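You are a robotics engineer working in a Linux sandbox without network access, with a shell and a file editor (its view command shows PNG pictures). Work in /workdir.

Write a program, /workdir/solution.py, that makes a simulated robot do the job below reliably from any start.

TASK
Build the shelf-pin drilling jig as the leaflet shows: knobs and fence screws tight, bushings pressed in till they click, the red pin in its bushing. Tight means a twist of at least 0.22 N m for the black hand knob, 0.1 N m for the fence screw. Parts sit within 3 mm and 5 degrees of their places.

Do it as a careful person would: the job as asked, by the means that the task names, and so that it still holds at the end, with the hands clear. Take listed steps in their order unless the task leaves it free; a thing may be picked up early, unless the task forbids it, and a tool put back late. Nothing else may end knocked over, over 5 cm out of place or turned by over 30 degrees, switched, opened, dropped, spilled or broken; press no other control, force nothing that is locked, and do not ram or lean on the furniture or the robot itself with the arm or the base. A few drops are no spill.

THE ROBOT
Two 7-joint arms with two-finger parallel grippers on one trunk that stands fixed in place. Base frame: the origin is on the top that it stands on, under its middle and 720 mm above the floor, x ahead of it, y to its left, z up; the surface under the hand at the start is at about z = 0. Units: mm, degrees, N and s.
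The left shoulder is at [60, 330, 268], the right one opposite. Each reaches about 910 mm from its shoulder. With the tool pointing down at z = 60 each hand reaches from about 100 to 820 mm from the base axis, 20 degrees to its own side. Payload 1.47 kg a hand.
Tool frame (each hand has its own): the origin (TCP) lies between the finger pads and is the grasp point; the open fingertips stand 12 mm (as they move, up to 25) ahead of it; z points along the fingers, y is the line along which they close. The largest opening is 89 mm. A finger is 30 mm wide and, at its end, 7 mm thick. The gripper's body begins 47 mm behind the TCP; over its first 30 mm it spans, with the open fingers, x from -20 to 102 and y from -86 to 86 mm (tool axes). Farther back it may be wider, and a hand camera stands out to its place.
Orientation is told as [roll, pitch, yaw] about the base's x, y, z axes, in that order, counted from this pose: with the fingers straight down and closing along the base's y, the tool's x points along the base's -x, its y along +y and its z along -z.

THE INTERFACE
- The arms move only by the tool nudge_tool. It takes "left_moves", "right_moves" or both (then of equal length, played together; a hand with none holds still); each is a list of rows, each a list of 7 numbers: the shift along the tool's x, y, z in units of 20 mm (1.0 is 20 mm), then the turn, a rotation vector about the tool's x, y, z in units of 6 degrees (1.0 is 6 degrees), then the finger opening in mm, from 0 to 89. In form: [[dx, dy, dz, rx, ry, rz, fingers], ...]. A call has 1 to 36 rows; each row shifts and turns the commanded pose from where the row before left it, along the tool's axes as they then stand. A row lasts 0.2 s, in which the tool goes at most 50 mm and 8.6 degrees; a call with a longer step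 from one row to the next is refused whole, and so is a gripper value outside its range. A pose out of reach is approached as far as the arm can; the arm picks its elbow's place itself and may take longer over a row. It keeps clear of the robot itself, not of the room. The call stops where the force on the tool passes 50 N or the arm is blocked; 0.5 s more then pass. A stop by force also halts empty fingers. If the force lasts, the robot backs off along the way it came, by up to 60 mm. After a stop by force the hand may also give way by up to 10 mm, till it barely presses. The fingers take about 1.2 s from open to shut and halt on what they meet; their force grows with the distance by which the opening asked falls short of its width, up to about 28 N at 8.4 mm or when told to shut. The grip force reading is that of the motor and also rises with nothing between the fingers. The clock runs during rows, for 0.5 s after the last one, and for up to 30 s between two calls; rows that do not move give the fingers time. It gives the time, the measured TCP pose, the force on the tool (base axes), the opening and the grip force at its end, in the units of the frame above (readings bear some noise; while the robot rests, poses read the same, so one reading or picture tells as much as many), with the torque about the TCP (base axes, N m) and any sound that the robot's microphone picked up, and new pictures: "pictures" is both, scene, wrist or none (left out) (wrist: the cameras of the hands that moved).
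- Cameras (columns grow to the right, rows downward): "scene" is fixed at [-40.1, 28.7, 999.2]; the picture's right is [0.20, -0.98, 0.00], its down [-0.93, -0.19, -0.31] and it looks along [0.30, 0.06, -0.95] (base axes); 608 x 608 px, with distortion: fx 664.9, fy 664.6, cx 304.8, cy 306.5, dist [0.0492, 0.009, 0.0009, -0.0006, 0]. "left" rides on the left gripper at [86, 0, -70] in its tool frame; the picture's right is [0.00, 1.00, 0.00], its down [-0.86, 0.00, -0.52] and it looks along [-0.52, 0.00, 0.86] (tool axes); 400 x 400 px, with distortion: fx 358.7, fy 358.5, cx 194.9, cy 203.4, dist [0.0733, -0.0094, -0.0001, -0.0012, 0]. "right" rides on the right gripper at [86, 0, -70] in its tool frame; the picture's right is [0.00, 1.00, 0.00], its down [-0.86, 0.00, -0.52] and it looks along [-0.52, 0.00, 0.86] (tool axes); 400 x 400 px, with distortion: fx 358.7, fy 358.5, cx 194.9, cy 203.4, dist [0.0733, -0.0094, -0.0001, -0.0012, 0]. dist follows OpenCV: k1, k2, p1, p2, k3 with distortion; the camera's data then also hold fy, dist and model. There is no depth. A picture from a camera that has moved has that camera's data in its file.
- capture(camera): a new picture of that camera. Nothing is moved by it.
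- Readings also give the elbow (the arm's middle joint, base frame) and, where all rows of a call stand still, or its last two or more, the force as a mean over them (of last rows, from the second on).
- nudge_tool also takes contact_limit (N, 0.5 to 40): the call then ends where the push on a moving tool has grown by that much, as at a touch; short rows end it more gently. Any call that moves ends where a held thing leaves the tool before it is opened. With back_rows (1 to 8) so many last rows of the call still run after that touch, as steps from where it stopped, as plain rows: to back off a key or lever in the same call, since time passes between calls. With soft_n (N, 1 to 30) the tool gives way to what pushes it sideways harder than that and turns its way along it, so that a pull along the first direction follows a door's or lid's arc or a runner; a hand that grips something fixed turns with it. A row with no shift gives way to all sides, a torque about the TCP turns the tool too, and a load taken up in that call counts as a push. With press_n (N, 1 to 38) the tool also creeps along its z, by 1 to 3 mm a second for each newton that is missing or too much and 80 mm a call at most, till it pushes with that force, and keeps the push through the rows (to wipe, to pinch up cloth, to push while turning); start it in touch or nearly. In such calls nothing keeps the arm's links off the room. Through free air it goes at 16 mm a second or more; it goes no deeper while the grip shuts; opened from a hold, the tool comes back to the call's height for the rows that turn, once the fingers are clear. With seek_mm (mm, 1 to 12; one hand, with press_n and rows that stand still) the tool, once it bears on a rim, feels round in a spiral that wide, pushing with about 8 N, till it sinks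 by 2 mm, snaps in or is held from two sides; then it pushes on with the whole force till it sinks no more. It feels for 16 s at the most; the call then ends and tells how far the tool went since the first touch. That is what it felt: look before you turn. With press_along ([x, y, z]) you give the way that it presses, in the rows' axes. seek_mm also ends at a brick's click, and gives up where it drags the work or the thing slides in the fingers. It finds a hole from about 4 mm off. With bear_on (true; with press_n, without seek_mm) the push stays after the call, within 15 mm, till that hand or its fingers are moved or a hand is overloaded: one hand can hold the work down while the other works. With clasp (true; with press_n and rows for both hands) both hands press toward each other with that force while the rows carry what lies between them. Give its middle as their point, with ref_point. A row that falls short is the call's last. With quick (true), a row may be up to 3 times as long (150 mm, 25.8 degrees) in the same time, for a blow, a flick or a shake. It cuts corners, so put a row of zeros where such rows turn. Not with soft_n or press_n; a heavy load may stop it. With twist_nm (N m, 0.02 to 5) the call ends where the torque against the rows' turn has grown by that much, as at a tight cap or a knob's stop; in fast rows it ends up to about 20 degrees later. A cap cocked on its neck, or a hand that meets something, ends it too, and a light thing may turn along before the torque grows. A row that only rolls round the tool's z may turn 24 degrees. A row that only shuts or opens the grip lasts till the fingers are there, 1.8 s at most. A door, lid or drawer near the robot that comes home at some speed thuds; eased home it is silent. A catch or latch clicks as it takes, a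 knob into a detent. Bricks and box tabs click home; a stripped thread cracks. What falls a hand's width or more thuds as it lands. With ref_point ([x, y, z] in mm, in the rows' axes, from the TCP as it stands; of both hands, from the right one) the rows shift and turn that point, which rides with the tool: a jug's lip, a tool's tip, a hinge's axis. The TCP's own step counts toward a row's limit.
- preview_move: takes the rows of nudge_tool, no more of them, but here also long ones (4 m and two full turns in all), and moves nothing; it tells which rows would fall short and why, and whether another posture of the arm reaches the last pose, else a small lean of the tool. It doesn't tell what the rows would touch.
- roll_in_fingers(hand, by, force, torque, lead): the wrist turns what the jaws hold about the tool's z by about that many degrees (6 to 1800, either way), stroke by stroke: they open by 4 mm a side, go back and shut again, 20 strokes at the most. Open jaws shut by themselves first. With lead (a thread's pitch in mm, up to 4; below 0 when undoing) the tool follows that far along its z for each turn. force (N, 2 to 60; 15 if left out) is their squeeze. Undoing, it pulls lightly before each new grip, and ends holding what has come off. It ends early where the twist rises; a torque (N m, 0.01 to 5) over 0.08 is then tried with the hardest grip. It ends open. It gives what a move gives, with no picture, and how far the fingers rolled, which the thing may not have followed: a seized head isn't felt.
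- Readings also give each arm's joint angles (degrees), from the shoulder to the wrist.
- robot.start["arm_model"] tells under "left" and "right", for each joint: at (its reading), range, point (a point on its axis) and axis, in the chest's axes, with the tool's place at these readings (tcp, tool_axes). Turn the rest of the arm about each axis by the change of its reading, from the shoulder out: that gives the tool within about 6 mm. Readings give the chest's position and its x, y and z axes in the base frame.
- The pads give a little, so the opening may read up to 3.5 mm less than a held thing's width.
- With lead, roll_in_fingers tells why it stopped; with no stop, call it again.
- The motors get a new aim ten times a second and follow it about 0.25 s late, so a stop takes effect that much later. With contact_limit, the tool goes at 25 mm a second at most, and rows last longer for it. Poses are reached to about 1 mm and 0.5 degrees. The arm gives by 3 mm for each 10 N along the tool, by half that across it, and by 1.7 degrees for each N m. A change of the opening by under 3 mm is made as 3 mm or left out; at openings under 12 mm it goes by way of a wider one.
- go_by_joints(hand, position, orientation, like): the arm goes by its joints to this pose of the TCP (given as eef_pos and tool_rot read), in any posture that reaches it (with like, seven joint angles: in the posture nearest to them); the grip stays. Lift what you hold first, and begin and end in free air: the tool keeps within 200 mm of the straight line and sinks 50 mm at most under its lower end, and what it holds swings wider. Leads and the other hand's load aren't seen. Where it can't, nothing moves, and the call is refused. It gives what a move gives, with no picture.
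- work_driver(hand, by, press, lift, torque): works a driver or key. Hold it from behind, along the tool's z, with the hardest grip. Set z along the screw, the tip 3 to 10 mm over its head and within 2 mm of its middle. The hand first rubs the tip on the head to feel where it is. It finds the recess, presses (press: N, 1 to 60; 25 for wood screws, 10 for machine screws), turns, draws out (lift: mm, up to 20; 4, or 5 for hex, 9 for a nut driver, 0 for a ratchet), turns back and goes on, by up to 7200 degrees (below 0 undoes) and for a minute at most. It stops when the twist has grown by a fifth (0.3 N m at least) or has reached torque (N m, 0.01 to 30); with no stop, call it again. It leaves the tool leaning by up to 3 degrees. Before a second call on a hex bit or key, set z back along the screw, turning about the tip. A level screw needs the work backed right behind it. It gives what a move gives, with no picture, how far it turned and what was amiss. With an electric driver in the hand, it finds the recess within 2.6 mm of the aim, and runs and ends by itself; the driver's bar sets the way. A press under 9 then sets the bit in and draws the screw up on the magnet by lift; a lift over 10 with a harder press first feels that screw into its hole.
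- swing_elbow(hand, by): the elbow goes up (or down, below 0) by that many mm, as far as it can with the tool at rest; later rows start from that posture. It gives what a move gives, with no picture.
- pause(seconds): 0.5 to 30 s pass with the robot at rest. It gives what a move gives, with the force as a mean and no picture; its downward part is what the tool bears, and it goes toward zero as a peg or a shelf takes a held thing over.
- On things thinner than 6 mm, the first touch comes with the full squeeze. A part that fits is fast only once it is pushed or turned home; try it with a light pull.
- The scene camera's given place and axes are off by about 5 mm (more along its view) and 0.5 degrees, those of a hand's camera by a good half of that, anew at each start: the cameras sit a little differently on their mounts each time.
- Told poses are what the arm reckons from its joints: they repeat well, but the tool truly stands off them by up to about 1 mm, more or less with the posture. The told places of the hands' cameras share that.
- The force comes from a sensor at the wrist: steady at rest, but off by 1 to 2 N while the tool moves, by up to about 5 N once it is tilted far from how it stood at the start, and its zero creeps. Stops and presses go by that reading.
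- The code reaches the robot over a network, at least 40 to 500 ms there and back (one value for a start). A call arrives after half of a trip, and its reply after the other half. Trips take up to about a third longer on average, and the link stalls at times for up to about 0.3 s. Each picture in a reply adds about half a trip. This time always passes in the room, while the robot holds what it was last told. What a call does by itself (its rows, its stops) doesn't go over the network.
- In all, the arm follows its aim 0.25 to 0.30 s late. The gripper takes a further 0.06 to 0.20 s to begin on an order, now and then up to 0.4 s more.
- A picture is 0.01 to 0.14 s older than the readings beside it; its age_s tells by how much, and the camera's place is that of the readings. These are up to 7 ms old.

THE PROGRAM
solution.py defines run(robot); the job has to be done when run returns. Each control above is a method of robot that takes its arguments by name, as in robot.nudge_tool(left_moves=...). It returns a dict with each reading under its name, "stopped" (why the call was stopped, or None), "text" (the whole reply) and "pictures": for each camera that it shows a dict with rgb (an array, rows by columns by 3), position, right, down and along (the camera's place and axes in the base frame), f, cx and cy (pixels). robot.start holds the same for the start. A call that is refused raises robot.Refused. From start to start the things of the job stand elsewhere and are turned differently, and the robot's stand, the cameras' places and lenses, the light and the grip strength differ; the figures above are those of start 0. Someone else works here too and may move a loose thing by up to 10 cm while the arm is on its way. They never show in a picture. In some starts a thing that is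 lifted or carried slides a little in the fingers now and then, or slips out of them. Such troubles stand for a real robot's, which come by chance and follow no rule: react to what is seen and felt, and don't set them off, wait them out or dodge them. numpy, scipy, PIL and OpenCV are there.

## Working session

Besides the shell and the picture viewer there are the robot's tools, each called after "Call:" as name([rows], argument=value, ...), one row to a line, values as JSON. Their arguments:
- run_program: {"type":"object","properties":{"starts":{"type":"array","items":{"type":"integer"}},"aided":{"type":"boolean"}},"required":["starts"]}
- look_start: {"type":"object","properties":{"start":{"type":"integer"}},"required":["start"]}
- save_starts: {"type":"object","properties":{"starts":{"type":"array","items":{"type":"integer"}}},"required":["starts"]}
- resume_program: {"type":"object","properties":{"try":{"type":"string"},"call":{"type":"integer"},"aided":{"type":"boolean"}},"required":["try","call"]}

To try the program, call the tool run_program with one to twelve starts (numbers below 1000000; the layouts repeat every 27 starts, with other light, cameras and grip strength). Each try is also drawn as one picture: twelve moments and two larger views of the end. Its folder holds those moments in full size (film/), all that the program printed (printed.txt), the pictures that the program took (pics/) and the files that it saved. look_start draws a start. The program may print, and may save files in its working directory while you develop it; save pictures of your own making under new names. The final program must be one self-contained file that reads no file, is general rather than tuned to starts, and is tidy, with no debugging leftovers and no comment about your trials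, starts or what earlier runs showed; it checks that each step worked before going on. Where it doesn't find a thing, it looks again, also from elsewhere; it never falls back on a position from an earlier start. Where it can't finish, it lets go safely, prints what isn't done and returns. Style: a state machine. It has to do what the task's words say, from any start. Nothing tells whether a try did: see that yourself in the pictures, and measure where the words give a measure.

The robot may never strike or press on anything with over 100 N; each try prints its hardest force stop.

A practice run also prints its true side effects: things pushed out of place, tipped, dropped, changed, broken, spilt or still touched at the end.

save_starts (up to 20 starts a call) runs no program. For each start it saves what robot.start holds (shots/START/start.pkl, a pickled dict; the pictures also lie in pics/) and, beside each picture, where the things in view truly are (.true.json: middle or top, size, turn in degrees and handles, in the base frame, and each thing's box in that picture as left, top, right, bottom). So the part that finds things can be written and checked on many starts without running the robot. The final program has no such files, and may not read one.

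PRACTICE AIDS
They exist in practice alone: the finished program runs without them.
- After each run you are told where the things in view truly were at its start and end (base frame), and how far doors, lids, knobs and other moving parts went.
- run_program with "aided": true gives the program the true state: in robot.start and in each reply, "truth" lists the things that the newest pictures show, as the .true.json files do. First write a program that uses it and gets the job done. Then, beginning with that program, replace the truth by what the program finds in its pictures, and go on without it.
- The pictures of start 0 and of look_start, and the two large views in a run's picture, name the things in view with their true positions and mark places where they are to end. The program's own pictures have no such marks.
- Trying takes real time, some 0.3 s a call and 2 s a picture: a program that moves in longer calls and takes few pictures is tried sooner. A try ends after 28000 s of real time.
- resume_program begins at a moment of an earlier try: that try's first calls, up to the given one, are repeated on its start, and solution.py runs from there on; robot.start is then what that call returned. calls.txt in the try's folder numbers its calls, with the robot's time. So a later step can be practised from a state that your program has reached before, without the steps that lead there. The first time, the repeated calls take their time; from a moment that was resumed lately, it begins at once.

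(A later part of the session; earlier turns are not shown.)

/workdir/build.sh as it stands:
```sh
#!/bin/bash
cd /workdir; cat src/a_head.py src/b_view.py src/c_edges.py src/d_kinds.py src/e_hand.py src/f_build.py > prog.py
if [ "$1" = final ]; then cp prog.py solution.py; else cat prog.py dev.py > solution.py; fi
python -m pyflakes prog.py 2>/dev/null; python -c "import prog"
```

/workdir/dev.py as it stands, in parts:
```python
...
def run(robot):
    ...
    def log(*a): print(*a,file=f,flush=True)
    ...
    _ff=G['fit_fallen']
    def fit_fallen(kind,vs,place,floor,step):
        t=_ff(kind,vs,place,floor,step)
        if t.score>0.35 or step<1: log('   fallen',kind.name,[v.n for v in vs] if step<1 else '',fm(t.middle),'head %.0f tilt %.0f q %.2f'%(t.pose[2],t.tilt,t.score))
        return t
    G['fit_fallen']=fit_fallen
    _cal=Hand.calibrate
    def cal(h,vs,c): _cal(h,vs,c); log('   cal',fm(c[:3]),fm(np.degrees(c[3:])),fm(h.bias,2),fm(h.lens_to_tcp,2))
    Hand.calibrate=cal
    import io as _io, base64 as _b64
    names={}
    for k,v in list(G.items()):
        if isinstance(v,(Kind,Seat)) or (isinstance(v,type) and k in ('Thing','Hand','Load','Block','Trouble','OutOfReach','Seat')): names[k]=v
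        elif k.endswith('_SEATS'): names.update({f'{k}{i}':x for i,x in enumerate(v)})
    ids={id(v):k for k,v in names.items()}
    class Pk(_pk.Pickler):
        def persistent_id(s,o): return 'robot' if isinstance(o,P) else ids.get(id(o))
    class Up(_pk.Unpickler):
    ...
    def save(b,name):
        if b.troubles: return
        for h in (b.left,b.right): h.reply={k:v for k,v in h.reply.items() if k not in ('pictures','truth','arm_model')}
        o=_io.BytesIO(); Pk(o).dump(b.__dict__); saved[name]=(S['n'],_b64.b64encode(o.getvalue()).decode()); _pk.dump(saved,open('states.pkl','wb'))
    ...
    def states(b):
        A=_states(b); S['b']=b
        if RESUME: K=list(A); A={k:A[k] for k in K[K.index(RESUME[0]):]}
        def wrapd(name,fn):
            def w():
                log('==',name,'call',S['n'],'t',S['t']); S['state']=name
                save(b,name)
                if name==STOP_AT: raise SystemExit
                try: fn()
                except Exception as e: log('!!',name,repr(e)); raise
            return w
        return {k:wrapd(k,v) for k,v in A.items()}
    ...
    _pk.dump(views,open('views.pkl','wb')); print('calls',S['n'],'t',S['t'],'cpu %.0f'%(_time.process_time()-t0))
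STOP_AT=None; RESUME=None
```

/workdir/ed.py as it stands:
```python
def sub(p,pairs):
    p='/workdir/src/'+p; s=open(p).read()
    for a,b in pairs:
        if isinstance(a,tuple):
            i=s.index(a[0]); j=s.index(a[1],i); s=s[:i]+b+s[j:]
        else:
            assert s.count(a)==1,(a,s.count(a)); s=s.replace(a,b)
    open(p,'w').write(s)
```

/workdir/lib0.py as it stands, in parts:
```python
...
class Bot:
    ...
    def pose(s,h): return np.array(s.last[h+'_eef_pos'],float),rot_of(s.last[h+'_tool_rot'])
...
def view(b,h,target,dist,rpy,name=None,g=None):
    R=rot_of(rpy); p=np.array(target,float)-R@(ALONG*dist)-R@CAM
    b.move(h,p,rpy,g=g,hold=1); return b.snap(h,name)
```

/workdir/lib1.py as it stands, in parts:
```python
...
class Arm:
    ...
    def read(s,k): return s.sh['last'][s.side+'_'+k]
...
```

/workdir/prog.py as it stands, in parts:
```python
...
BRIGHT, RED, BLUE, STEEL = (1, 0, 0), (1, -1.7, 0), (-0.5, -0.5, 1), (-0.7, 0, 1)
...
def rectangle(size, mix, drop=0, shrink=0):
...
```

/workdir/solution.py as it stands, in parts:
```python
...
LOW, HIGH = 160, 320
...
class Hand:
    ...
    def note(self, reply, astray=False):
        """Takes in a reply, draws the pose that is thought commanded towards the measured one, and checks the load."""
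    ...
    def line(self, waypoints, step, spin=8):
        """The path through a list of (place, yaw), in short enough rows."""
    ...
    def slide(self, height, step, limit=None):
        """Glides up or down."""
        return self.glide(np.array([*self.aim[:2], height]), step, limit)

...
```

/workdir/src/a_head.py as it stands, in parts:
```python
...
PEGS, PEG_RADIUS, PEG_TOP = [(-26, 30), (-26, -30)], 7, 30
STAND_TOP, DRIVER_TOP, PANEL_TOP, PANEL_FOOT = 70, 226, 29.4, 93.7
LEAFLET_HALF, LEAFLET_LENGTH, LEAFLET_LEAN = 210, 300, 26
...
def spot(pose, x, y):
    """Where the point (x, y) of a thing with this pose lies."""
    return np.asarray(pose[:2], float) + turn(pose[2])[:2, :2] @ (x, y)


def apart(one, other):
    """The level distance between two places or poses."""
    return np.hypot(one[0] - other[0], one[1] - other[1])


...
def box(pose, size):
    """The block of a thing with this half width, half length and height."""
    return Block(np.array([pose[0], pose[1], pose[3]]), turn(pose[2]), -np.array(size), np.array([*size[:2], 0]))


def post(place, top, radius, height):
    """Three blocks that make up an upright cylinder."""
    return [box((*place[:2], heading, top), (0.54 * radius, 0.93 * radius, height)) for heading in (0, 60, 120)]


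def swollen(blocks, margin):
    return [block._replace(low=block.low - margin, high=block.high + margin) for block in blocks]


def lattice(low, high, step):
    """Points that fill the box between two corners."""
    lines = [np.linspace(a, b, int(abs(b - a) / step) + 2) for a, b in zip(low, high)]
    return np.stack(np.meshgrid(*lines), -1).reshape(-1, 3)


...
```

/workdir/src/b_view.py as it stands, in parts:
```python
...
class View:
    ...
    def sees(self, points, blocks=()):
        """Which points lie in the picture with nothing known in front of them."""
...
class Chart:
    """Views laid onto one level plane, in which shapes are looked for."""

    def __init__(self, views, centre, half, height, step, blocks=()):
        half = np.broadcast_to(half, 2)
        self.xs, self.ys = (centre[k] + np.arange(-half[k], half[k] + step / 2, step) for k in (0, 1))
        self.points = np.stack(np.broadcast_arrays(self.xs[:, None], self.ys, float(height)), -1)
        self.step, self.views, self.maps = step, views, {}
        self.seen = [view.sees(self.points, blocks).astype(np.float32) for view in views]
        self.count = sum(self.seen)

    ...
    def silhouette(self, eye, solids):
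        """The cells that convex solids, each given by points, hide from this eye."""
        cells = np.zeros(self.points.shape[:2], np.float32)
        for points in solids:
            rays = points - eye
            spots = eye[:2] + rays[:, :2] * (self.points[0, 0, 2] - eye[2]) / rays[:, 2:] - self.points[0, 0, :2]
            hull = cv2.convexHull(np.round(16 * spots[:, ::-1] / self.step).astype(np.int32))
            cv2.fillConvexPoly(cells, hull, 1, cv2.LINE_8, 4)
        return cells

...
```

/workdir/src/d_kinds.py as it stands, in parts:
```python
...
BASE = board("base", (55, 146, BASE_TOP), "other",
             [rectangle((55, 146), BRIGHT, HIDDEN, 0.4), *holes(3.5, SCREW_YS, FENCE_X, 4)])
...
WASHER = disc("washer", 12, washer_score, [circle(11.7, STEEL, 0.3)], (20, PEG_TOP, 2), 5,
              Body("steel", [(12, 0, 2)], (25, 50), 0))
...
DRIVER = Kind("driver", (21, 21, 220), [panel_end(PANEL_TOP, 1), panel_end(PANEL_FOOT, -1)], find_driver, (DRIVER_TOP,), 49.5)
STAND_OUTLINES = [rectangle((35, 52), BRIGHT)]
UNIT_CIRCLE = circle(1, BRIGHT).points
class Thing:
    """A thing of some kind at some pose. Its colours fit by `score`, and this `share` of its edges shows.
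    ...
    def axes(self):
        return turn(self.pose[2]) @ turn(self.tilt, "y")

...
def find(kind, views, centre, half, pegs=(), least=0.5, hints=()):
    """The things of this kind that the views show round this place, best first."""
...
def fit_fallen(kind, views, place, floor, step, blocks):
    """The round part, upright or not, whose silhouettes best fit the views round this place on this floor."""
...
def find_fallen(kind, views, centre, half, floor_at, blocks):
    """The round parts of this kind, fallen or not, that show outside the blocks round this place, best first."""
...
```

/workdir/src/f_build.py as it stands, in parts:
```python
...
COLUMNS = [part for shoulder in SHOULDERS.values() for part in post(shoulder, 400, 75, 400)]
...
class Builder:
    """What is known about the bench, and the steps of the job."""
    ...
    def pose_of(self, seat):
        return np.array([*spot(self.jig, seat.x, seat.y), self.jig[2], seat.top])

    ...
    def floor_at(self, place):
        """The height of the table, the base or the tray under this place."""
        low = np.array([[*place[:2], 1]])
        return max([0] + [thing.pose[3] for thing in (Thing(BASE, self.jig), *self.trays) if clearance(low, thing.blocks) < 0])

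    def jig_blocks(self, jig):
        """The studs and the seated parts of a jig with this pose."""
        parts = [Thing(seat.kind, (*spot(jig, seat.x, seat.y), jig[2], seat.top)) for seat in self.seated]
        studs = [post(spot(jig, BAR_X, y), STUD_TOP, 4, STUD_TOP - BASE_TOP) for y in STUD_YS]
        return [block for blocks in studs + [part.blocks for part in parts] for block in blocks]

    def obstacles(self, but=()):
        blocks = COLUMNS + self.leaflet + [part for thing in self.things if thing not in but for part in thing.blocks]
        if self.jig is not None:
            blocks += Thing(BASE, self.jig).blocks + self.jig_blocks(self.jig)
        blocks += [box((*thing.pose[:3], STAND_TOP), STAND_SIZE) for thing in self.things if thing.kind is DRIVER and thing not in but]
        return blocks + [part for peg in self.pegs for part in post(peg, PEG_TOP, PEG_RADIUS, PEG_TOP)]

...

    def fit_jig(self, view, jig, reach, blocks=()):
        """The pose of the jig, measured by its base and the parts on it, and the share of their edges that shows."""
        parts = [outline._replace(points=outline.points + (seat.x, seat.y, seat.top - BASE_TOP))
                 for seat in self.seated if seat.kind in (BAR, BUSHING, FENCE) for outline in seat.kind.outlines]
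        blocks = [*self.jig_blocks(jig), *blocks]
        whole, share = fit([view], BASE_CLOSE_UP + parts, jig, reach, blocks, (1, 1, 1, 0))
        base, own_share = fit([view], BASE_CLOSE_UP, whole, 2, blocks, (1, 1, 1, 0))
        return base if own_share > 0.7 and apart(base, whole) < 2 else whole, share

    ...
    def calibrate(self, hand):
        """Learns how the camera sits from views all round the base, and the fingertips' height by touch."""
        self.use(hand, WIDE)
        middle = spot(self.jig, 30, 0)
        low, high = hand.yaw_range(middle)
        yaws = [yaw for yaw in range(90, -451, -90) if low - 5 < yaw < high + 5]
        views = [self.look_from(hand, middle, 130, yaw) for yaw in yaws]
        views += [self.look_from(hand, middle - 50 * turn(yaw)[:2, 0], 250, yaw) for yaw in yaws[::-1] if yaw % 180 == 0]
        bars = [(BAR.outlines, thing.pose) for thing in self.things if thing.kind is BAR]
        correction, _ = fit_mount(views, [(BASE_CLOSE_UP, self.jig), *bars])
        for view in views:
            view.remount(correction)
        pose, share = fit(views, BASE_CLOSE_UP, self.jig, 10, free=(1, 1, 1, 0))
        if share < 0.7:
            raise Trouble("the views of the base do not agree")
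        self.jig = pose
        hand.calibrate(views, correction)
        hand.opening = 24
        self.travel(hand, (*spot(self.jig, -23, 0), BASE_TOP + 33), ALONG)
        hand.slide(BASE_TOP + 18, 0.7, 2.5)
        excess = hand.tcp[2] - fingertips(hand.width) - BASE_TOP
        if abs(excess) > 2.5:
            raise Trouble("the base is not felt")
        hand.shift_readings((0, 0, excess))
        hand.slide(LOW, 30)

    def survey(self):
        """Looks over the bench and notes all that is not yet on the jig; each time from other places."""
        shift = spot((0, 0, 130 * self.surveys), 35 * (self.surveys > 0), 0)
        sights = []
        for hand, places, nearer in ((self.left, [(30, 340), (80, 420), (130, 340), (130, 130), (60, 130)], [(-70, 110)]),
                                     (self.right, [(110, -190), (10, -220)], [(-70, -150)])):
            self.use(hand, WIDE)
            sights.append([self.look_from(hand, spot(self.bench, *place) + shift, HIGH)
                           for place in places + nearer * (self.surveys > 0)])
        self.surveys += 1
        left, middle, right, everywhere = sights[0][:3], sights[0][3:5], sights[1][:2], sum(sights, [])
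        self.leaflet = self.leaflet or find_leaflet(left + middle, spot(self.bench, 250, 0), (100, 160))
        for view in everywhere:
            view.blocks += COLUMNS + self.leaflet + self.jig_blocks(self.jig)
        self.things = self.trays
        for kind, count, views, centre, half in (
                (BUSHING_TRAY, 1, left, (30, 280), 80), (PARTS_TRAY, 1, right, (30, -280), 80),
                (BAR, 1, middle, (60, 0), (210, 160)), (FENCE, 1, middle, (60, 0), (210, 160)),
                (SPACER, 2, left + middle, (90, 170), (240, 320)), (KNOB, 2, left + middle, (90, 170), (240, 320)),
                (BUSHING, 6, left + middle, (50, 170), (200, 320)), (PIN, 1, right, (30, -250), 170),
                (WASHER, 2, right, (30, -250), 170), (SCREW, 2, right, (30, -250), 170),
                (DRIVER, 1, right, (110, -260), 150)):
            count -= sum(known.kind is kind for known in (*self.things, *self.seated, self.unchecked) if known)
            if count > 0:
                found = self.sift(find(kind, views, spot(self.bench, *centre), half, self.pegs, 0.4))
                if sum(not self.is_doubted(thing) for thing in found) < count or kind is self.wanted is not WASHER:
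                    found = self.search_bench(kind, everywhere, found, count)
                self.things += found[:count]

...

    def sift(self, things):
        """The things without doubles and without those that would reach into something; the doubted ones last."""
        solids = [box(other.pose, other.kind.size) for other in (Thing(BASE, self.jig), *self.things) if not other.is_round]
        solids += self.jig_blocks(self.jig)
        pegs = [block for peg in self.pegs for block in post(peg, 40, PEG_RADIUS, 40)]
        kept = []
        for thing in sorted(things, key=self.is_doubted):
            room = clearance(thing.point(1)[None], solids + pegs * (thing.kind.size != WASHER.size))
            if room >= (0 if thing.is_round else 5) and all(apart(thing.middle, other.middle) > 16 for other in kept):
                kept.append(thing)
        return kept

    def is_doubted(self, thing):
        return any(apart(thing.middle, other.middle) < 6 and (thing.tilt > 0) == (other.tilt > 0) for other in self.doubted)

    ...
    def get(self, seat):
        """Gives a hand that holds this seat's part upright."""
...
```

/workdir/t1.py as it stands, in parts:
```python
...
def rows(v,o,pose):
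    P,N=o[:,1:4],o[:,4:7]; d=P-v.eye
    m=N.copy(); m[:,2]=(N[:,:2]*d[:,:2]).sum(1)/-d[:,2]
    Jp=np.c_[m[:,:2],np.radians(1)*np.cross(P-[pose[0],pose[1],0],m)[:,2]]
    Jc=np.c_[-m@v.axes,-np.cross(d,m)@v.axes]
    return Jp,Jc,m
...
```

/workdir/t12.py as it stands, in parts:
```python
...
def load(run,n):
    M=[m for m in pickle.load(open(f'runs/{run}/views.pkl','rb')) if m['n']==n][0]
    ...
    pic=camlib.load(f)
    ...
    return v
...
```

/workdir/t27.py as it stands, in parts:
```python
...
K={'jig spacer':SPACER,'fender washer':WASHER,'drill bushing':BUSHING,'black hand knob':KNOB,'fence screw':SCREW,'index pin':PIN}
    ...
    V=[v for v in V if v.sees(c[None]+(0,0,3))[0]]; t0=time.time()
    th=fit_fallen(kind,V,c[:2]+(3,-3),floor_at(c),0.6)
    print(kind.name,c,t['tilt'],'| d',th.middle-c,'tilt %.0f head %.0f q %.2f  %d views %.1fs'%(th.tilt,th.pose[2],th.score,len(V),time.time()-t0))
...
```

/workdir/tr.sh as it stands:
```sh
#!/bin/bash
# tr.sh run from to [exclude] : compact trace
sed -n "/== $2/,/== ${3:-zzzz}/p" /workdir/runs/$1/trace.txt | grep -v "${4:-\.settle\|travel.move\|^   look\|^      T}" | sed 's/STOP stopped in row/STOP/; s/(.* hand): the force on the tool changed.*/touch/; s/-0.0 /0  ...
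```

```bash
cd /workdir && python - <<'EOF'
from ed import sub
sub('a_head.py',[("STAND_TOP, DRIVER_TOP, PANEL_TOP, PANEL_FOOT = 70, 226, 29.4, 93.7","STAND_SIZE, STAND_TOP, DRIVER_TOP, PANEL_TOP, PANEL_FOOT = (35, 52, 70), 70, 226, 29.4, 93.7")])
sub('d_kinds.py',[("rectangle((35, 52), BRIGHT)]","rectangle(STAND_SIZE, BRIGHT)]")])
sub('f_build.py',[
(("    def obstacles(self","    def fit_jig("),'''    def obstacles(self, but=(), margin=0):
        """The blocks of all that is known; but for the base and the trays, they are swollen by the margin."""
        if self.jig is None:
            return COLUMNS
        things = [thing for thing in self.things if thing not in but]
        floors = Thing(BASE, self.jig).blocks + [thing.blocks[0] for thing in things if thing in self.trays]
        blocks = [part for thing in things if thing not in self.trays for part in thing.blocks]
        blocks += [box((*thing.pose[:3], STAND_TOP), STAND_SIZE) for thing in things if thing.kind is DRIVER]
        blocks += [part for peg in self.pegs for part in post(peg, PEG_TOP, PEG_RADIUS, PEG_TOP)]
        return floors + swollen(blocks + COLUMNS + self.leaflet + self.jig_blocks(self.jig), margin)

'''),
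("        self.things = self.trays\n","        self.things, missed = self.trays, []\n"),
(("                found = self.sift(find(kind, views, spot(self.bench, *centre), half, self.pegs, 0.4))","    def sift("),
'''                found = self.sift(find(kind, views, spot(self.bench, *centre), half, self.pegs, 0.4))[:count]
                self.things += found
                if sum(not self.is_doubted(thing) for thing in found) < count or kind is self.wanted:
                    missed.append((kind, found, count))
        for kind, found, count in missed:
            self.search_bench(kind, everywhere, found, count)

    def search_bench(self, kind, views, found, count):
        """Makes up the count of a kind, of which these are found in their usual places, from all over the bench."""
        region = spot(self.bench, 30, 0), (240, 450)
        self.things = [thing for thing in self.things if thing not in found]
        found = self.sift(found + find(kind, views, *region, self.pegs, 0.4))[:count]
        sure = [thing for thing in found if thing.share > 0.6 and not self.is_doubted(thing)]
        if kind.body and len(sure) < count:
            masks = self.obstacles(margin=4) + swollen([part for thing in sure for part in thing.blocks], 3)
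            strays = self.sift(find_fallen(kind, views, *region, self.floor_at, masks))
            lying = [thing for thing in strays if thing.tilt][:max(1, count - len(found))]
            found = self.sift((found + lying if kind is WASHER else lying + found) + strays)
        self.things += found[:count]

'''),
('''        for view in views:
            view.blocks += self.obstacles([thing])
        seen = fit_fallen(thing.kind, views, thing.middle, self.floor_at(thing.middle), 0.5)
''','''        seen = fit_fallen(thing.kind, views, thing.middle, self.floor_at(thing.middle), 0.5, self.obstacles([thing], 1.5))
''')])
s=open('dev.py').read().replace("def fit_fallen(kind,vs,place,floor,step):","def fit_fallen(kind,vs,place,floor,step,blocks):").replace("t=_ff(kind,vs,place,floor,step)","t=_ff(kind,vs,place,floor,step,blocks)"); open('dev.py','w').write(s)
s=open('t27.py').read().replace("floor_at(c),0.6)","floor_at(c),0.6,[])"); open('t27.py','w').write(s)
EOF
./build.sh
cat > t30.py <<'EOF'
# bench-wide search test through Builder.survey
import sys,time,json,pickle,numpy as np,t12,t27,prog
from prog import *
np.set_printoptions(suppress=True,precision=0)
_ff=prog.find_fallen
for r in ('108','119','124'):
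    run=f'035_start{r}'; M=[m for m in pickle.load(open(f'runs/{run}/views.pkl','rb')) if m['state']=='shoot' and m['tcp'][2]>300]
    V=[t12.load(run,m['n']) for m in M]; T=json.load(open(f'runs/{run}/landed.json'))
    def ff(kind,*a):
        t0=time.time(); F=_ff(kind,*a); print('  ',kind.name,'%.0fs'%(time.time()-t0))
        for f in F:
            near=min(T,key=lambda t:apart(t['centre'],f.middle))
            print('     ',f.middle,'tilt %.0f q %.2f'%(f.tilt,f.score),(near['name'],near.get('tilt')) if apart(near['centre'],f.middle)<12 else '-')
        return F
    prog.find_fallen=ff
    b=Builder.__new__(Builder); b.left=b.right=None; b.use=lambda *a:None; it=iter(V); b.look_from=lambda *a:next(it)
    base=[t for t in T if 'base' in t['name']][0]; b.jig=b.bench=np.array([*base['centre'][:2],0,18.])
    b.seated,b.things,b.leaflet,b.doubted,b.surveys,b.wanted,b.unchecked=[],[],[],[],1,None,None
    print(run); b.survey()
    for t in T:
        if t['name'] in t27.K:
            k=t27.K[t['name']]; c=[th for th in b.things if th.kind.size==k.size and apart(th.middle,t['centre'])<9]
            print('  =',t['name'],t['centre'],t.get('tilt'),'->',('tilt %.0f d %.0f s %.2f'%(c[0].tilt,apart(c[0].middle,t['centre']),c[0].share) if c else 'MISSED')) if not c or t.get('tilt',0)>8 or c[0].tilt else 0
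EOF
python t30.py
```

```text
035_start108
   spacer 23s
      [343. 342.  14.] tilt 90 q 0.88 ('jig spacer', 90)
   knob 30s
   bushing 29s
      [280. 293.  32.] tilt 80 q 0.71 ('drill bushing', 80)
      [290. 324.  32.] tilt 80 q 0.70 ('drill bushing', 80)
      [306. 265.  20.] tilt 0 q 0.66 ('drill bushing', 0)
      [253. 364.  20.] tilt 0 q 0.63 ('drill bushing', 0)
      [501. 258.   8.] tilt 80 q 0.63 -
      [500. -65.   8.] tilt 80 q 0.62 -
      [498. -13.   8.] tilt 80 q 0.60 -
      [498.  26.   8.] tilt 80 q 0.57 -
      [499. 327.   8.] tilt 80 q 0.56 -
  = jig spacer [343.0, 343.0, 14.0] 90 -> tilt 90 d 2 s 1.00
  = drill bushing [280.0, 293.0, 32.0] 80 -> tilt 80 d 0 s 1.00
  = drill bushing [290.0, 324.0, 32.0] 80 -> MISSED
  = fence screw [364.0, -143.0, 4.0] 84 -> MISSED
035_start119
   spacer 23s
      [385. 272.  14.] tilt 90 q 0.87 ('jig spacer', 90)
      [351. 329.  10.] tilt 0 q 0.74 ('jig spacer', 0)
   knob 27s
      [364. 427.  14.] tilt 53 q 0.61 ('black hand knob', 180)
      [452. 285.  14.] tilt 53 q 0.57 ('black hand knob', 180)
   bushing 29s
      [487. 342.   8.] tilt 80 q 0.67 -
      [493. -56.   8.] tilt 80 q 0.67 -
      [487. 120.   8.] tilt 80 q 0.62 -
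      [253. 367.  20.] tilt 0 q 0.60 ('drill bushing', 0)
      [305. 366.  20.] tilt 0 q 0.60 ('drill bushing', 0)
      [491. -31.  12.] tilt 0 q 0.59 -
      [492. -39.   8.] tilt 80 q 0.57 -
      [489.  83.   8.] tilt 80 q 0.56 -
      [489.  66.   8.] tilt 80 q 0.56 -
      [246. 317.  32.] tilt 80 q 0.55 ('drill bushing', 90)
  = fender washer [260.0, -222.0, 28.0] 54 -> tilt 0 d 1 s 0.62
  = jig spacer [385.0, 270.0, 14.0] 90 -> tilt 90 d 2 s 1.00
  = drill bushing [266.0, 225.0, 8.0] 80 -> MISSED
  = drill bushing [261.0, 262.0, 30.0] 62 -> MISSED
  = drill bushing [246.0, 314.0, 30.0] 90 -> tilt 0 d 7 s 0.50
  = drill bushing [291.0, 219.0, 13.0] 180 -> MISSED
  = black hand knob [456.0, 279.0, 11.0] 180 -> tilt 53 d 7 s 1.00
  = fence screw [317.0, -103.0, 4.0] 84 -> MISSED
  = black hand knob [363.0, 424.0, 11.0] 180 -> tilt 53 d 4 s 1.00
035_start124
   pin 37s
      [ 173. -171.    3.] tilt 66 q 0.59 ('index pin', 90)
      [ 480. -110.   24.] tilt 180 q 0.59 -
      [382. 201.  24.] tilt 180 q 0.54 -
      [476. 114.   9.] tilt 90 q 0.54 -
      [477.  46.   9.] tilt 90 q 0.53 -
      [476.  15.   9.] tilt 90 q 0.52 -
      [482.  -5.   9.] tilt 90 q 0.49 -
      [483. 296.  24.] tilt 180 q 0.48 -
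      [476. -37.   9.] tilt 90 q 0.47 -
      [ 244. -243.   34.] tilt 151 q 0.46 ('fender washer', 180)
  = fender washer [245.0, -251.0, 19.0] 180 -> tilt 0 d 2 s 0.99
  = index pin [177.0, -166.0, 9.0] 90 -> tilt 66 d 6 s 1.00
  = drill bushing [270.0, 321.0, 32.0] 80 -> MISSED
  = drill bushing [264.0, 215.0, 8.0] 80 -> MISSED
  = black hand knob [439.0, 267.0, 14.0] 53 -> tilt 0 d 8 s 0.63
  = fence screw [282.0, -64.0, 22.0] 84 -> MISSED
```

```bash
cd /workdir && python - <<'EOF'
from ed import sub
sub('a_head.py',[('''def lattice(''','''def corners(block):
    return block.origin + np.stack(np.meshgrid(*zip(block.low, block.high)), -1).reshape(-1, 3) @ block.axes.T


def lattice(''')])
sub('b_view.py',[('''    """Views laid onto one level plane, in which shapes are looked for."""''','''    """Views laid onto one level plane, in which shapes are looked for; blocks that rise above it are left blank."""'''),
("        self.seen = [view.sees(self.points, blocks).astype(np.float32) for view in views]\n",
'''        solids = [points for points in map(corners, blocks) if points[:, 2].max() > height]
        self.seen = [view.sees(self.points) * (1 - self.silhouette(view.eye, solids)) for view in views]
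'''),
("(self.points[0, 0, 2] - eye[2]) / rays[:, 2:] - self","(self.points[0, 0, 2] - eye[2]) / rays[:, 2:].clip(max=-10) - self"),
])
EOF
./build.sh
python - <<'EOF'
s=open('/workdir/t30.py').read()
s=s[:s.index("    b=Builder.__new__")]+'''    for name in sorted({t['name'] for t in T if t['name'] in t27.K and t.get('tilt',0)>8}):
        k=t27.K[name]; V=[t12.load(run,m['n']) for m in M]
        b=Builder.__new__(Builder); b.left=b.right=None; b.use=lambda *a:None; it=iter(V); b.look_from=lambda *a:next(it)
        base=[t for t in T if 'base' in t['name']][0]; b.jig=b.bench=np.array([*base['centre'][:2],0,18.])
        b.seated,b.things,b.leaflet,b.doubted,b.surveys,b.wanted,b.unchecked=[],[],[],[],1,k,None
        _sb=b.search_bench; b.search_bench=lambda kind,*a: _sb(kind,*a) if kind is k else 0
        print(run,name,[(t['centre'],t.get('tilt')) for t in T if t['name']==name]); b.survey()
        print('   =>',*['%s t%.0f s%.2f;'%(th.middle,th.tilt,th.share) for th in b.things if th.kind.size==k.size])
'''
open('/workdir/t30.py','w').write(s)
EOF
time python t30.py
```

```text
035_start108 drill bushing [([254.0, 364.0, 21.0], 0), ([253.0, 315.0, 21.0], 0), ([254.0, 266.0, 21.0], 0), ([280.0, 293.0, 32.0], 80), ([290.0, 324.0, 32.0], 80), ([306.0, 265.0, 21.0], 0)]
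   bushing 10s
      [279. 292.  32.] tilt 80 q 0.72 ('drill bushing', 80)
      [290. 324.  32.] tilt 80 q 0.71 ('drill bushing', 80)
      [ 237. -102.    8.] tilt 80 q 0.51 -
   => [279. 292.  32.] t80 s1.00; [254. 316.  20.] t0 s1.00; [255. 266.  20.] t0 s1.00; [254. 365.  20.] t0 s1.00; [306. 266.  20.] t0 s0.95; [487. 484.  20.] t0 s0.65;
035_start108 fence screw [([364.0, -143.0, 4.0], 84)]
   screw 10s
      [274. 286.  29.] tilt 84 q 0.63 ('drill bushing', 80)
      [ 365. -143.    5.] tilt 84 q 0.60 ('fence screw', 84)
      [284. 321.  21.] tilt 0 q 0.55 ('drill bushing', 80)
      [234. -99.   5.] tilt 84 q 0.55 -
   => [274. 286.  29.] t84 s1.00; [ 355. -132.   21.] t0 s0.45;
035_start108 jig spacer [([320.0, 220.0, 10.0], 0), ([343.0, 343.0, 14.0], 90)]
   spacer 5s
      [343. 341.  14.] tilt 90 q 0.87 ('jig spacer', 90)
   => [343. 341.  14.] t90 s1.00; [320. 220.  10.] t0 s0.90;
035_start119 black hand knob [([456.0, 279.0, 11.0], 180), ([363.0, 424.0, 11.0], 180)]
   knob 8s
      [364. 427.  14.] tilt 53 q 0.61 ('black hand knob', 180)
   => [364. 427.  14.] t53 s1.00;
035_start119 drill bushing [([254.0, 365.0, 21.0], 0), ([266.0, 225.0, 8.0], 80), ([261.0, 262.0, 30.0], 62), ([306.0, 365.0, 21.0], 0), ([246.0, 314.0, 30.0], 90), ([291.0, 219.0, 13.0], 180)]
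   bushing 9s
      [290. 221.  13.] tilt 180 q 0.62 ('drill bushing', 180)
      [260. 264.  32.] tilt 80 q 0.56 ('drill bushing', 62)
      [246. 317.  32.] tilt 80 q 0.55 ('drill bushing', 90)
      [265. 225.   8.] tilt 80 q 0.52 ('drill bushing', 80)
      [239. 308.  13.] tilt 0 q 0.50 ('drill bushing', 90)
   => [290. 221.  13.] t180 s1.00; [260. 264.  32.] t80 s1.00; [246. 317.  32.] t80 s1.00; [305. 366.  20.] t0 s1.00; [253. 367.  20.] t0 s0.98; [265. 225.   8.] t80 s1.00;
035_start119 fence screw [([317.0, -103.0, 4.0], 84)]
   screw 10s
      [ 317. -101.    5.] tilt 84 q 0.63 ('fence screw', 84)
      [254. 318.  21.] tilt 0 q 0.50 ('drill bushing', 90)
      [266. 259.  21.] tilt 0 q 0.49 ('drill bushing', 62)
      [262. 230.  10.] tilt 107 q 0.47 ('drill bushing', 80)
   => [ 317. -101.    5.] t84 s1.00; [ 335. -186.   21.] t0 s0.45;
035_start119 fender washer [([260.0, -222.0, 28.0], 54), ([254.0, -165.0, 29.0], 0)]
   => [ 254. -164.   29.] t0 s1.00; [ 260. -221.   29.] t0 s0.62;
035_start119 jig spacer [([385.0, 270.0, 14.0], 90), ([352.0, 330.0, 10.0], 0)]
   spacer 6s
      [385. 272.  14.] tilt 90 q 0.87 ('jig spacer', 90)
   => [385. 272.  14.] t90 s1.00; [351. 332.  10.] t0 s0.88;
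035_start124 black hand knob [([439.0, 267.0, 14.0], 53)]
   => [476. 362.  11.] t0 s0.80; [443. 274.  11.] t0 s0.63;
035_start124 drill bushing [([254.0, 365.0, 21.0], 0), ([270.0, 321.0, 32.0], 80), ([254.0, 265.0, 21.0], 0), ([306.0, 365.0, 21.0], 0), ([306.0, 315.0, 21.0], 0), ([264.0, 215.0, 8.0], 80)]
   bushing 10s
      [ 246. -247.   25.] tilt 60 q 0.66 ('fender washer', 180)
      [268. 207.   8.] tilt 80 q 0.51 ('drill bushing', 80)
      [270. 319.  32.] tilt 80 q 0.49 ('drill bushing', 80)
   => [ 246. -247.   25.] t60 s1.00; [255. 364.  20.] t0 s0.98; [254. 264.  20.] t0 s0.97; [306. 364.  20.] t0 s0.92; [307. 314.  20.] t0 s0.85; [478. 354.  20.] t0 s0.56;
035_start124 fence screw [([282.0, -64.0, 22.0], 84)]
   screw 10s
      [283. -68.  23.] tilt 84 q 0.54 ('fence screw', 84)
      [265. 318.  29.] tilt 84 q 0.49 ('drill bushing', 80)
      [ 318. -158.   23.] tilt 84 q 0.47 -
   => [283. -68.  23.] t84 s1.00; [ 250. -249.   21.] t0 s0.59;
035_start124 fender washer [([254.0, -165.0, 29.0], 0), ([245.0, -251.0, 19.0], 180)]
   => [ 254. -167.   29.] t0 s1.00; [ 246. -253.   19.] t0 s0.99;
035_start124 index pin [([177.0, -166.0, 9.0], 90)]
   pin 10s
      [ 180. -166.   14.] tilt 95 q 0.63 ('index pin', 90)
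      [ 252. -239.   23.] tilt 108 q 0.63 -
   => [ 180. -166.   14.] t95 s1.00;
real	7m22.540s
user	7m19.966s
sys	0m4.526s
```

```bash
cd /workdir && python - <<'EOF'
from ed import sub
sub('f_build.py',[
("        solids += self.jig_blocks(self.jig)\n","        solids += self.jig_blocks(self.jig) + COLUMNS + swollen(self.leaflet, 20)\n"),
("sure = [thing for thing in found if thing.share > 0.6 and","sure = [thing for thing in found if thing.share > 0.7 and"),
("[:max(1, count - len(found))]","[:count - len(sure)]"),
])
s=open('dev.py').read()
s=s.replace("    import io as _io","""    _carry=Builder.carry_to; dropped=set()
    def carry_to(b,hand,seat):
        import zlib; name=S['state']; rng=np.random.default_rng([zlib.crc32(name.encode()),int(abs(b.bench[0]*1000+b.bench[1]*100)),SEED])
        p=max([v for k,v in DROP.items() if k in name]+[0])
        if name not in dropped and rng.random()<p:
            dropped.add(name); log('   DROP',name); goal=b.pose_of(seat)[:2]
            hand.slide(LOW,30)
            path=hand.line([((*goal,LOW),hand.yaw)],40)[:8]; k=rng.integers(0,min(3,len(path))); rows=[]
            for i,(place,axes) in enumerate(path[:k+2]+path[:k+2][-1:]*6):
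                rows.append([float(v) for v in (*(hand.axes.T@(place-hand.aim)/20),0,0,0,hand.load.width+9 if k<=i<k+3 else 0)]); hand.aim=place
            hand.note(b.robot.nudge_tool(**{f"{hand.side}_moves":rows}),True)
        return _carry(b,hand,seat)
    Builder.carry_to=carry_to
    import io as _io""").replace("STOP_AT=None; RESUME=None","STOP_AT=None; RESUME=None; DROP={}; SEED=0")
s=s.replace("""        if b.troubles: return
""","""        if b.troubles: name+='+%d'%len(b.troubles)
""").replace("""A={k:A[k] for k in K[K.index(RESUME[0]):]}""","""A={k:A[k] for k in K[K.index(RESUME[0].split('+')[0]):]}; '+' in RESUME[0] and dropped.add(RESUME[0].split('+')[0])""")
open('dev.py','w').write(s)
EOF
./build.sh; echo "DROP={'spacer':0.8,'knob':0.7,'bushing':0.4,'pin':0.8,'fence':0.7,'screw':0.7,'washer':0.0}" >> solution.py
```

```text
(no output)
```

Call:
run_program(starts=[135,139,146], aided=true)

```text
start 135: the program ran to its end; ended at 678 s after 421 calls; force stops 0; side effects: none; picture: runs/036_start135/film.png
truly, at the start (base frame, mm): jig base middle [270.0, 60.0, 37.0], turned -90.0 degrees; guide bar middle [373.0, 77.0, 9.0], turned -91.0 degrees; jig fence middle [446.0, 43.0, 10.0], turned -82.0 degrees; jig spacer middle [382.0, 282.0, 10.0], turned -81.0 degrees; fender washer middle [254.0, -165.0, 29.0], turned -90.0 degrees; jig spacer middle [350.0, 346.0, 10.0], turned -115.0 degrees; fender washer middle [254.0, -225.0, 29.0], turned -77.0 degrees; index pin middle [306.0, -245.0, 26.0], turned -90.0 degrees; drill bushing middle [254.0, 365.0, 21.0], turned -90.0 degrees; drill bushing middle [254.0, 315.0, 21.0], turned -90.0 degrees; drill bushing middle [254.0, 265.0, 21.0], turned -90.0 degrees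; drill bushing middle [306.0, 365.0, 21.0], turned -90.0 degrees; drill bushing middle [306.0, 315.0, 21.0], turned -90.0 degrees; drill bushing middle [306.0, 265.0, 21.0], turned -90.0 degrees; black hand knob middle [444.0, 220.0, 11.0], turned -88.0 degrees; fence screw middle [306.0, -145.0, 21.0], turned -90.0 degrees
truly, at the end (base frame, mm): jig base middle [270.0, 60.0, 37.0], turned -90.0 degrees; guide bar middle [373.0, 77.0, 9.0], turned -91.0 degrees; jig fence middle [446.0, 43.0, 10.0], turned -82.0 degrees; jig spacer middle [249.0, -65.0, 28.0], turned -81.0 degrees; fender washer middle [254.0, -165.0, 29.0], turned -90.0 degrees; jig spacer middle [444.0, 178.0, 10.0], turned -133.0 degrees; fender washer middle [254.0, -225.0, 29.0], turned -77.0 degrees; index pin middle [306.0, -245.0, 26.0], turned -90.0 degrees; drill bushing middle [254.0, 365.0, 21.0], turned -90.0 degrees; drill bushing middle [254.0, 315.0, 21.0], turned -90.0 degrees; drill bushing middle [254.0, 265.0, 21.0], turned -90.0 degrees; drill bushing middle [306.0, 365.0, 21.0], turned -90.0 degrees; drill bushing middle [306.0, 315.0, 21.0], turned -90.0 degrees; drill bushing middle [306.0, 265.0, 21.0], turned -90.0 degrees; black hand knob middle [473.0, 213.0, 11.0], turned -35.0 degrees; fence screw middle [306.0, -145.0, 21.0], turned -90.0 degrees
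fit spacer 1: the spacer has slipped from the fingers
fit spacer 2: the spacer does not go in
fit spacer 2: the spacer does not go in
fit spacer 2: the spacer does not go in
fit spacer 2: the spacer does not go in
fit spacer 2: the spacer does not go in
Not done: "fit spacer 2" and all that follows it.
calls 421 t 678.0 cpu 69

start 139: the program ran to its end; ended at 434 s after 161 calls; force stops 0; side effects: none; picture: runs/036_start139/film.png
truly, at the start (base frame, mm): jig base middle [220.0, 10.0, 37.0], turned -90.0 degrees; guide bar middle [332.0, -21.0, 9.0], turned -95.0 degrees; jig fence middle [397.0, 8.0, 10.0], turned -86.0 degrees; jig spacer middle [308.0, 206.0, 10.0], turned -101.0 degrees; fender washer middle [204.0, -215.0, 29.0], turned -90.0 degrees; jig spacer middle [309.0, 282.0, 10.0], turned -89.0 degrees; fender washer middle [204.0, -274.0, 29.0], turned -89.0 degrees; index pin middle [256.0, -295.0, 26.0], turned -90.0 degrees; drill bushing middle [204.0, 315.0, 21.0], turned -90.0 degrees; drill bushing middle [204.0, 265.0, 21.0], turned -90.0 degrees; drill bushing middle [204.0, 215.0, 21.0], turned -90.0 degrees; drill bushing middle [256.0, 315.0, 21.0], turned -90.0 degrees; drill bushing middle [256.0, 265.0, 21.0], turned -90.0 degrees; drill bushing middle [256.0, 215.0, 21.0], turned -90.0 degrees; black hand knob middle [406.0, 203.0, 11.0], turned -104.0 degrees; fence screw middle [256.0, -195.0, 21.0], turned -90.0 degrees
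truly, at the end (base frame, mm): jig base middle [220.0, 10.0, 37.0], turned -90.0 degrees; guide bar middle [332.0, -21.0, 9.0], turned -95.0 degrees; jig fence middle [397.0, 8.0, 10.0], turned -86.0 degrees; jig spacer middle [310.0, 205.0, 10.0], turned -102.0 degrees; fender washer middle [204.0, -215.0, 29.0], turned -90.0 degrees; jig spacer middle [246.0, -445.0, 14.0], turned -12.0 degrees; fender washer middle [204.0, -274.0, 29.0], turned -89.0 degrees; index pin middle [256.0, -295.0, 26.0], turned -90.0 degrees; drill bushing middle [204.0, 315.0, 21.0], turned -90.0 degrees; drill bushing middle [204.0, 265.0, 21.0], turned -90.0 degrees; drill bushing middle [204.0, 215.0, 21.0], turned -90.0 degrees; drill bushing middle [256.0, 315.0, 21.0], turned -90.0 degrees; drill bushing middle [256.0, 265.0, 21.0], turned -90.0 degrees; drill bushing middle [256.0, 215.0, 21.0], turned -90.0 degrees; black hand knob middle [406.0, 203.0, 11.0], turned -104.0 degrees; fence screw middle [256.0, -195.0, 21.0], turned -90.0 degrees
fit spacer 1: the spacer has slipped from the fingers
fit spacer 1: the spacer has slipped from the fingers
fit spacer 1: the spacer does not go from hand to hand
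fit spacer 1: the right hand did not get to its place
fit spacer 1: the spacer has slipped from the fingers
Not done: "fit spacer 1" and all that follows it.
calls 161 t 433.6 cpu 79

start 146: the program ran to its end; ended at 730 s after 291 calls; force stops 0; side effects: none; picture: runs/036_start146/film.png
truly, at the start (base frame, mm): jig base middle [270.0, 60.0, 37.0], turned -90.0 degrees; guide bar middle [384.0, 47.0, 9.0], turned -91.0 degrees; jig fence middle [440.0, 77.0, 10.0], turned -92.0 degrees; jig spacer middle [365.0, 276.0, 10.0], turned -98.0 degrees; fender washer middle [254.0, -165.0, 29.0], turned -90.0 degrees; jig spacer middle [376.0, 334.0, 10.0], turned -87.0 degrees; fender washer middle [254.0, -225.0, 29.0], turned -90.0 degrees; index pin middle [306.0, -245.0, 26.0], turned -90.0 degrees; drill bushing middle [254.0, 365.0, 21.0], turned -90.0 degrees; drill bushing middle [254.0, 315.0, 21.0], turned -90.0 degrees; drill bushing middle [254.0, 265.0, 21.0], turned -90.0 degrees; drill bushing middle [306.0, 365.0, 21.0], turned -90.0 degrees; drill bushing middle [306.0, 315.0, 21.0], turned -90.0 degrees; drill bushing middle [306.0, 265.0, 21.0], turned -90.0 degrees; black hand knob middle [424.0, 230.0, 11.0], turned -106.0 degrees; fence screw middle [306.0, -145.0, 21.0], turned -90.0 degrees
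truly, at the end (base frame, mm): jig base middle [270.0, 60.0, 37.0], turned -90.0 degrees; guide bar middle [384.0, 47.0, 9.0], turned -91.0 degrees; jig fence middle [440.0, 77.0, 10.0], turned -92.0 degrees; jig spacer middle [126.0, 5.0, 14.0], turned 90.0 degrees; fender washer middle [254.0, -165.0, 29.0], turned -90.0 degrees; jig spacer middle [248.0, -66.0, 28.0], turned -86.0 degrees; fender washer middle [254.0, -225.0, 29.0], turned -90.0 degrees; index pin middle [306.0, -245.0, 26.0], turned -90.0 degrees; drill bushing middle [254.0, 365.0, 21.0], turned -90.0 degrees; drill bushing middle [254.0, 315.0, 21.0], turned -90.0 degrees; drill bushing middle [254.0, 265.0, 21.0], turned -90.0 degrees; drill bushing middle [306.0, 365.0, 21.0], turned -90.0 degrees; drill bushing middle [306.0, 315.0, 21.0], turned -90.0 degrees; drill bushing middle [306.0, 265.0, 21.0], turned -90.0 degrees; black hand knob middle [424.0, 230.0, 11.0], turned -106.0 degrees; fence screw middle [306.0, -145.0, 21.0], turned -90.0 degrees
fit spacer 2: the spacer has slipped from the fingers
fit spacer 2: the fingers do not get round the spacer
fit spacer 2: the left hand did not get to its place
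fit spacer 2: the right hand did not get to its place
fit spacer 2: the left hand did not get to its place
Not done: "fit spacer 2" and all that follows it.
calls 291 t 729.7 cpu 201
```

```bash
cd /workdir; grep -n "^==\|^!!\|DROP" runs/036_start135/trace.txt | tail -22; W=170 ./tr.sh 036_start135 "fit spacer 1" "zzz" '\.settle\|travel.move\|^   look\|insert\|   fit' | grep -v "T drill\|T fender\|T index\|T fence\|T guide\|T jig fence\|T jig base\|find bush\|find wash\|find pin\|find screw\|find driver\|find guide\|find fence" | head -70
```

```text
17:== clear the hands call 0 t 0
20:== find the jig call 2 t 7.9
25:== calibrate the left hand call 4 t 11.1
43:== calibrate the right hand call 19 t 46.4
62:== survey the bench call 35 t 87.0
91:== fit spacer 1 call 52 t 112.8
105:   DROP fit spacer 1
108:!! fit spacer 1 Trouble('the spacer has slipped from the fingers')
147:== fit spacer 1 call 88 t 189.4
185:== fit spacer 2 call 116 t 265.3
260:!! fit spacer 2 Trouble('the spacer does not go in')
263:== fit spacer 2 call 187 t 364.7
331:!! fit spacer 2 Trouble('the spacer does not go in')
334:== fit spacer 2 call 252 t 443.6
391:!! fit spacer 2 Trouble('the spacer does not go in')
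394:== fit spacer 2 call 306 t 513.8
450:!! fit spacer 2 Trouble('the spacer does not go in')
453:== fit spacer 2 call 359 t 583.2
513:!! fit spacer 2 Trouble('the spacer does not go in')
== fit spacer 1 call 52 t 112.8
   find spacer [21, 22] [350.7 346.1 0 20.0] 0.88*1.00
#58 142 l settle.move [350.7 344.9 53.8] y179.9 w 38.9 J[17 -23 -12]  
#62 147 l pinch.slide [350.7 345.1 31.1] y179.9 w 38.9 J[18 -24 -9]  
#63 148 l pinch.grip [350.3 345.0 31.0] y179.9 w 28.0 J[19 -24 -8]  
#64 150 l lift.slide [350.5 345.4 56.2] y179.9 w 28.0 J[17 -23 -11]  
   DROP fit spacer 1
#65 152 l carry_to.slide [350.7 345.7 161.4] y179.9 w 28.0 J[16 -19 -12]  
#66 155 l set_on.carry_to [323.6 233.5 160.5] y179.9 w 0 J[25 -5 -4] thud 
!! fit spacer 1 Trouble('the spacer has slipped from the fingers')
      T jig spacer [448.0, 197.0, 10.0] -144.0 180
      T black hand knob [473.0, 212.0, 11.0] -36.0 0
   find base [23] [270.3 59.6 0.2 18.0] 1.00*0.75
   find spacer [24, 25, 26, 27, 28] [382.0 282.7 0 20.0] 0.70*0.99 [448.0 197.6 0 20.0] 0.69*0.94
   find knob [24, 25, 26, 27, 28] [441.1 309.8 0 22.5] 0.99*0.61 [474.2 212.4 0 22.5] 0.93*0.61
   find spacer [24, 25, 26, 27, 28, 29, 30, 31, 32] [382.0 282.7 0 20.0] 0.70*0.99 [448.0 197.6 0 20.0] 0.69*0.94
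   fallen spacer  [382.7 281.7 10.0] head 140 tilt 0 q 0.88
   fallen spacer  [449.6 196.4 10.0] head 140 tilt 0 q 0.80
   find knob [24, 25, 26, 27, 28, 29, 30, 31, 32] [441.1 309.8 0 22.5] 0.99*0.61 [474.2 212.4 0 22.5] 0.93*0.61
== fit spacer 1 call 88 t 189.4
   find spacer [33, 34] [382.2 283.2 0 20.0] 0.88*0.99
#94 231 l settle.move [382.6 282.5 54.2] y-90.0 w 38.4 J[4 4 1]  
#95 234 l pinch.slide [383.0 282.6 31.3] y-90.0 w 38.4 J[4 4 0]  
#96 235 l pinch.grip [382.9 282.6 31.3] y-90.0 w 27.7 J[4 4 0]  
#97 237 l lift.slide [382.7 282.9 56.2] y-89.9 w 27.7 J[4 4 1]  
      T jig spacer [248.0, -67.0, 139.0] -81.0 1
#100 242 l settle.move [246.6 -65.1 115.6] y-90.0 w 27.7 J[23 42 -5]  
#107 252 l settle.move [247.4 -65.0 108.3] y-89.9 w 27.7 J[23 42 -6]  
#112 262 l let_go.grip [248.8 -64.5 49.0] y-89.9 w 36.4 J[27 37 -17]  
#113 263 l let_go.slide [248.4 -64.5 69.2] y-89.9 w 36.4 J[26 39 -13]  
#114 264 l let_go.slide [248.7 -65.0 160.8] y-89.9 w 36.4 J[23 41 1]  
      T jig spacer [249.0, -65.0, 28.0] -81.0 0
== fit spacer 2 call 116 t 265.3
   find spacer [37, 38] [447.6 196.8 0 20.0] 0.74*1.00
#121 276 l settle.move [447.6 196.0 54.6] y30.1 w 39.5 J[22 -3 1]  
#124 281 l pinch.slide [448.2 196.3 31.0] y30.1 w 39.5 J[22 -2 1]  
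#125 282 l pinch.grip [448.3 196.3 31.1] y30.1 w 27.7 J[22 -2 1]  
#126 284 l lift.slide [447.4 196.7 56.4] y30.1 w 27.7 J[21 -2 1]  
      T jig spacer [246.0, 186.0, 136.0] 104.0 180
#129 294 l settle.move [246.9 181.3 114.9] y-89.7 w 27.2 J[-0 44 38]  
#133 299 l settle.move [248.0 181.0 111.2] y-89.7 w 27.2 J[-0 44 39]  
#140 306 l settle.move [247.6 182.2 111.5] y-89.7 w 27.2 J[-0 44 38]  
#144 311 l settle.move [246.7 181.3 111.8] y-89.7 w 27.2 J[0 44 38]  
#147 315 l settle.move [246.7 180.3 111.2] y-89.7 w 27.2 J[0 44 39]  
#150 319 l settle.move [247.0 180.0 111.3] y-89.7 w 27.2 J[0 44 39]  
#157 326 l settle.move [249.0 179.6 111.3] y-89.7 w 27.2 J[-0 44 38]  
#161 331 l settle.move [248.7 182.6 111.3] [-0.3 -0.6 -89.7] w 27.2 J[-0 43 38]  
#165 336 l settle.move [246.3 183.3 111.5] y-89.7 w 27.2 J[0 44 38]  
#169 340 l settle.move [245.5 181.4 111.5] y-89.7 w 27.2 J[1 44 39]  
#172 344 l settle.move [246.9 178.1 111.3] y-89.7 w 27.2 J[0 44 38]  
#176 349 l settle.move [248.7 178.7 111.4] y-89.7 w 27.2 J[-0 44 38]  
#179 353 l settle.move [249.3 180.7 111.4] y-89.6 w 27.2 J[-0 44 38]  
!! fit spacer 2 Trouble('the spacer does not go in')
#186 361 l free_hands.slide [249.9 180.6 160.4] y-89.7 w 27.2 J[-1 38 32]  
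== fit spacer 2 call 187 t 364.7
      T jig spacer [249.0, 185.0, 137.0] 105.0 180
#190 370 l settle.move [247.7 180.8 115.5] y-89.4 w 27.2 J[-0 43 38]  
#193 375 l settle.move [248.9 181.6 111.1] y-89.9 w 27.2 J[0 44 38]  
#200 382 l settle.move [247.6 182.2 111.0] y-89.9 w 27.2 J[0 44 38]  
#203 386 l settle.move [246.1 181.4 111.2] y-89.4 w 27.2 J[1 44 39]  
#210 393 l settle.move [246.1 180.4 111.1] y-89.4 w 27.2 J[0 44 38]  
#217 400 l settle.move [248.2 179.5 110.9] y-89.7 w 27.2 J[0 44 39]  
#224 407 l settle.move [248.4 180.3 110.9] y-89.7 w 27.2 J[0 44 38]  
#231 414 l settle.move [248.7 182.2 111.3] y-89.2 w 27.2 J[0 44 38]  
#234 418 l settle.move [246.8 182.9 111.2] y-89.7 w 27.2 J[0 43 38]  
#237 422 l settle.move [245.7 181.3 111.1] y-89.7 w 27.2 J[1 44 38]  
#240 426 l settle.move [246.0 178.8 111.4] y-89.7 w 27.2 J[1 44 38]  
#243 430 l settle.move [248.7 178.4 111.1] y-89.2 w 27.2 J[-0 44 38]  
#247 434 l settle.move [250.0 180.5 111.9] y-89.7 F[0.4 -1.0 -0.7] w 27.2 J[-0 44 38]  
!! fit spacer 2 Trouble('the spacer does not go in')
```

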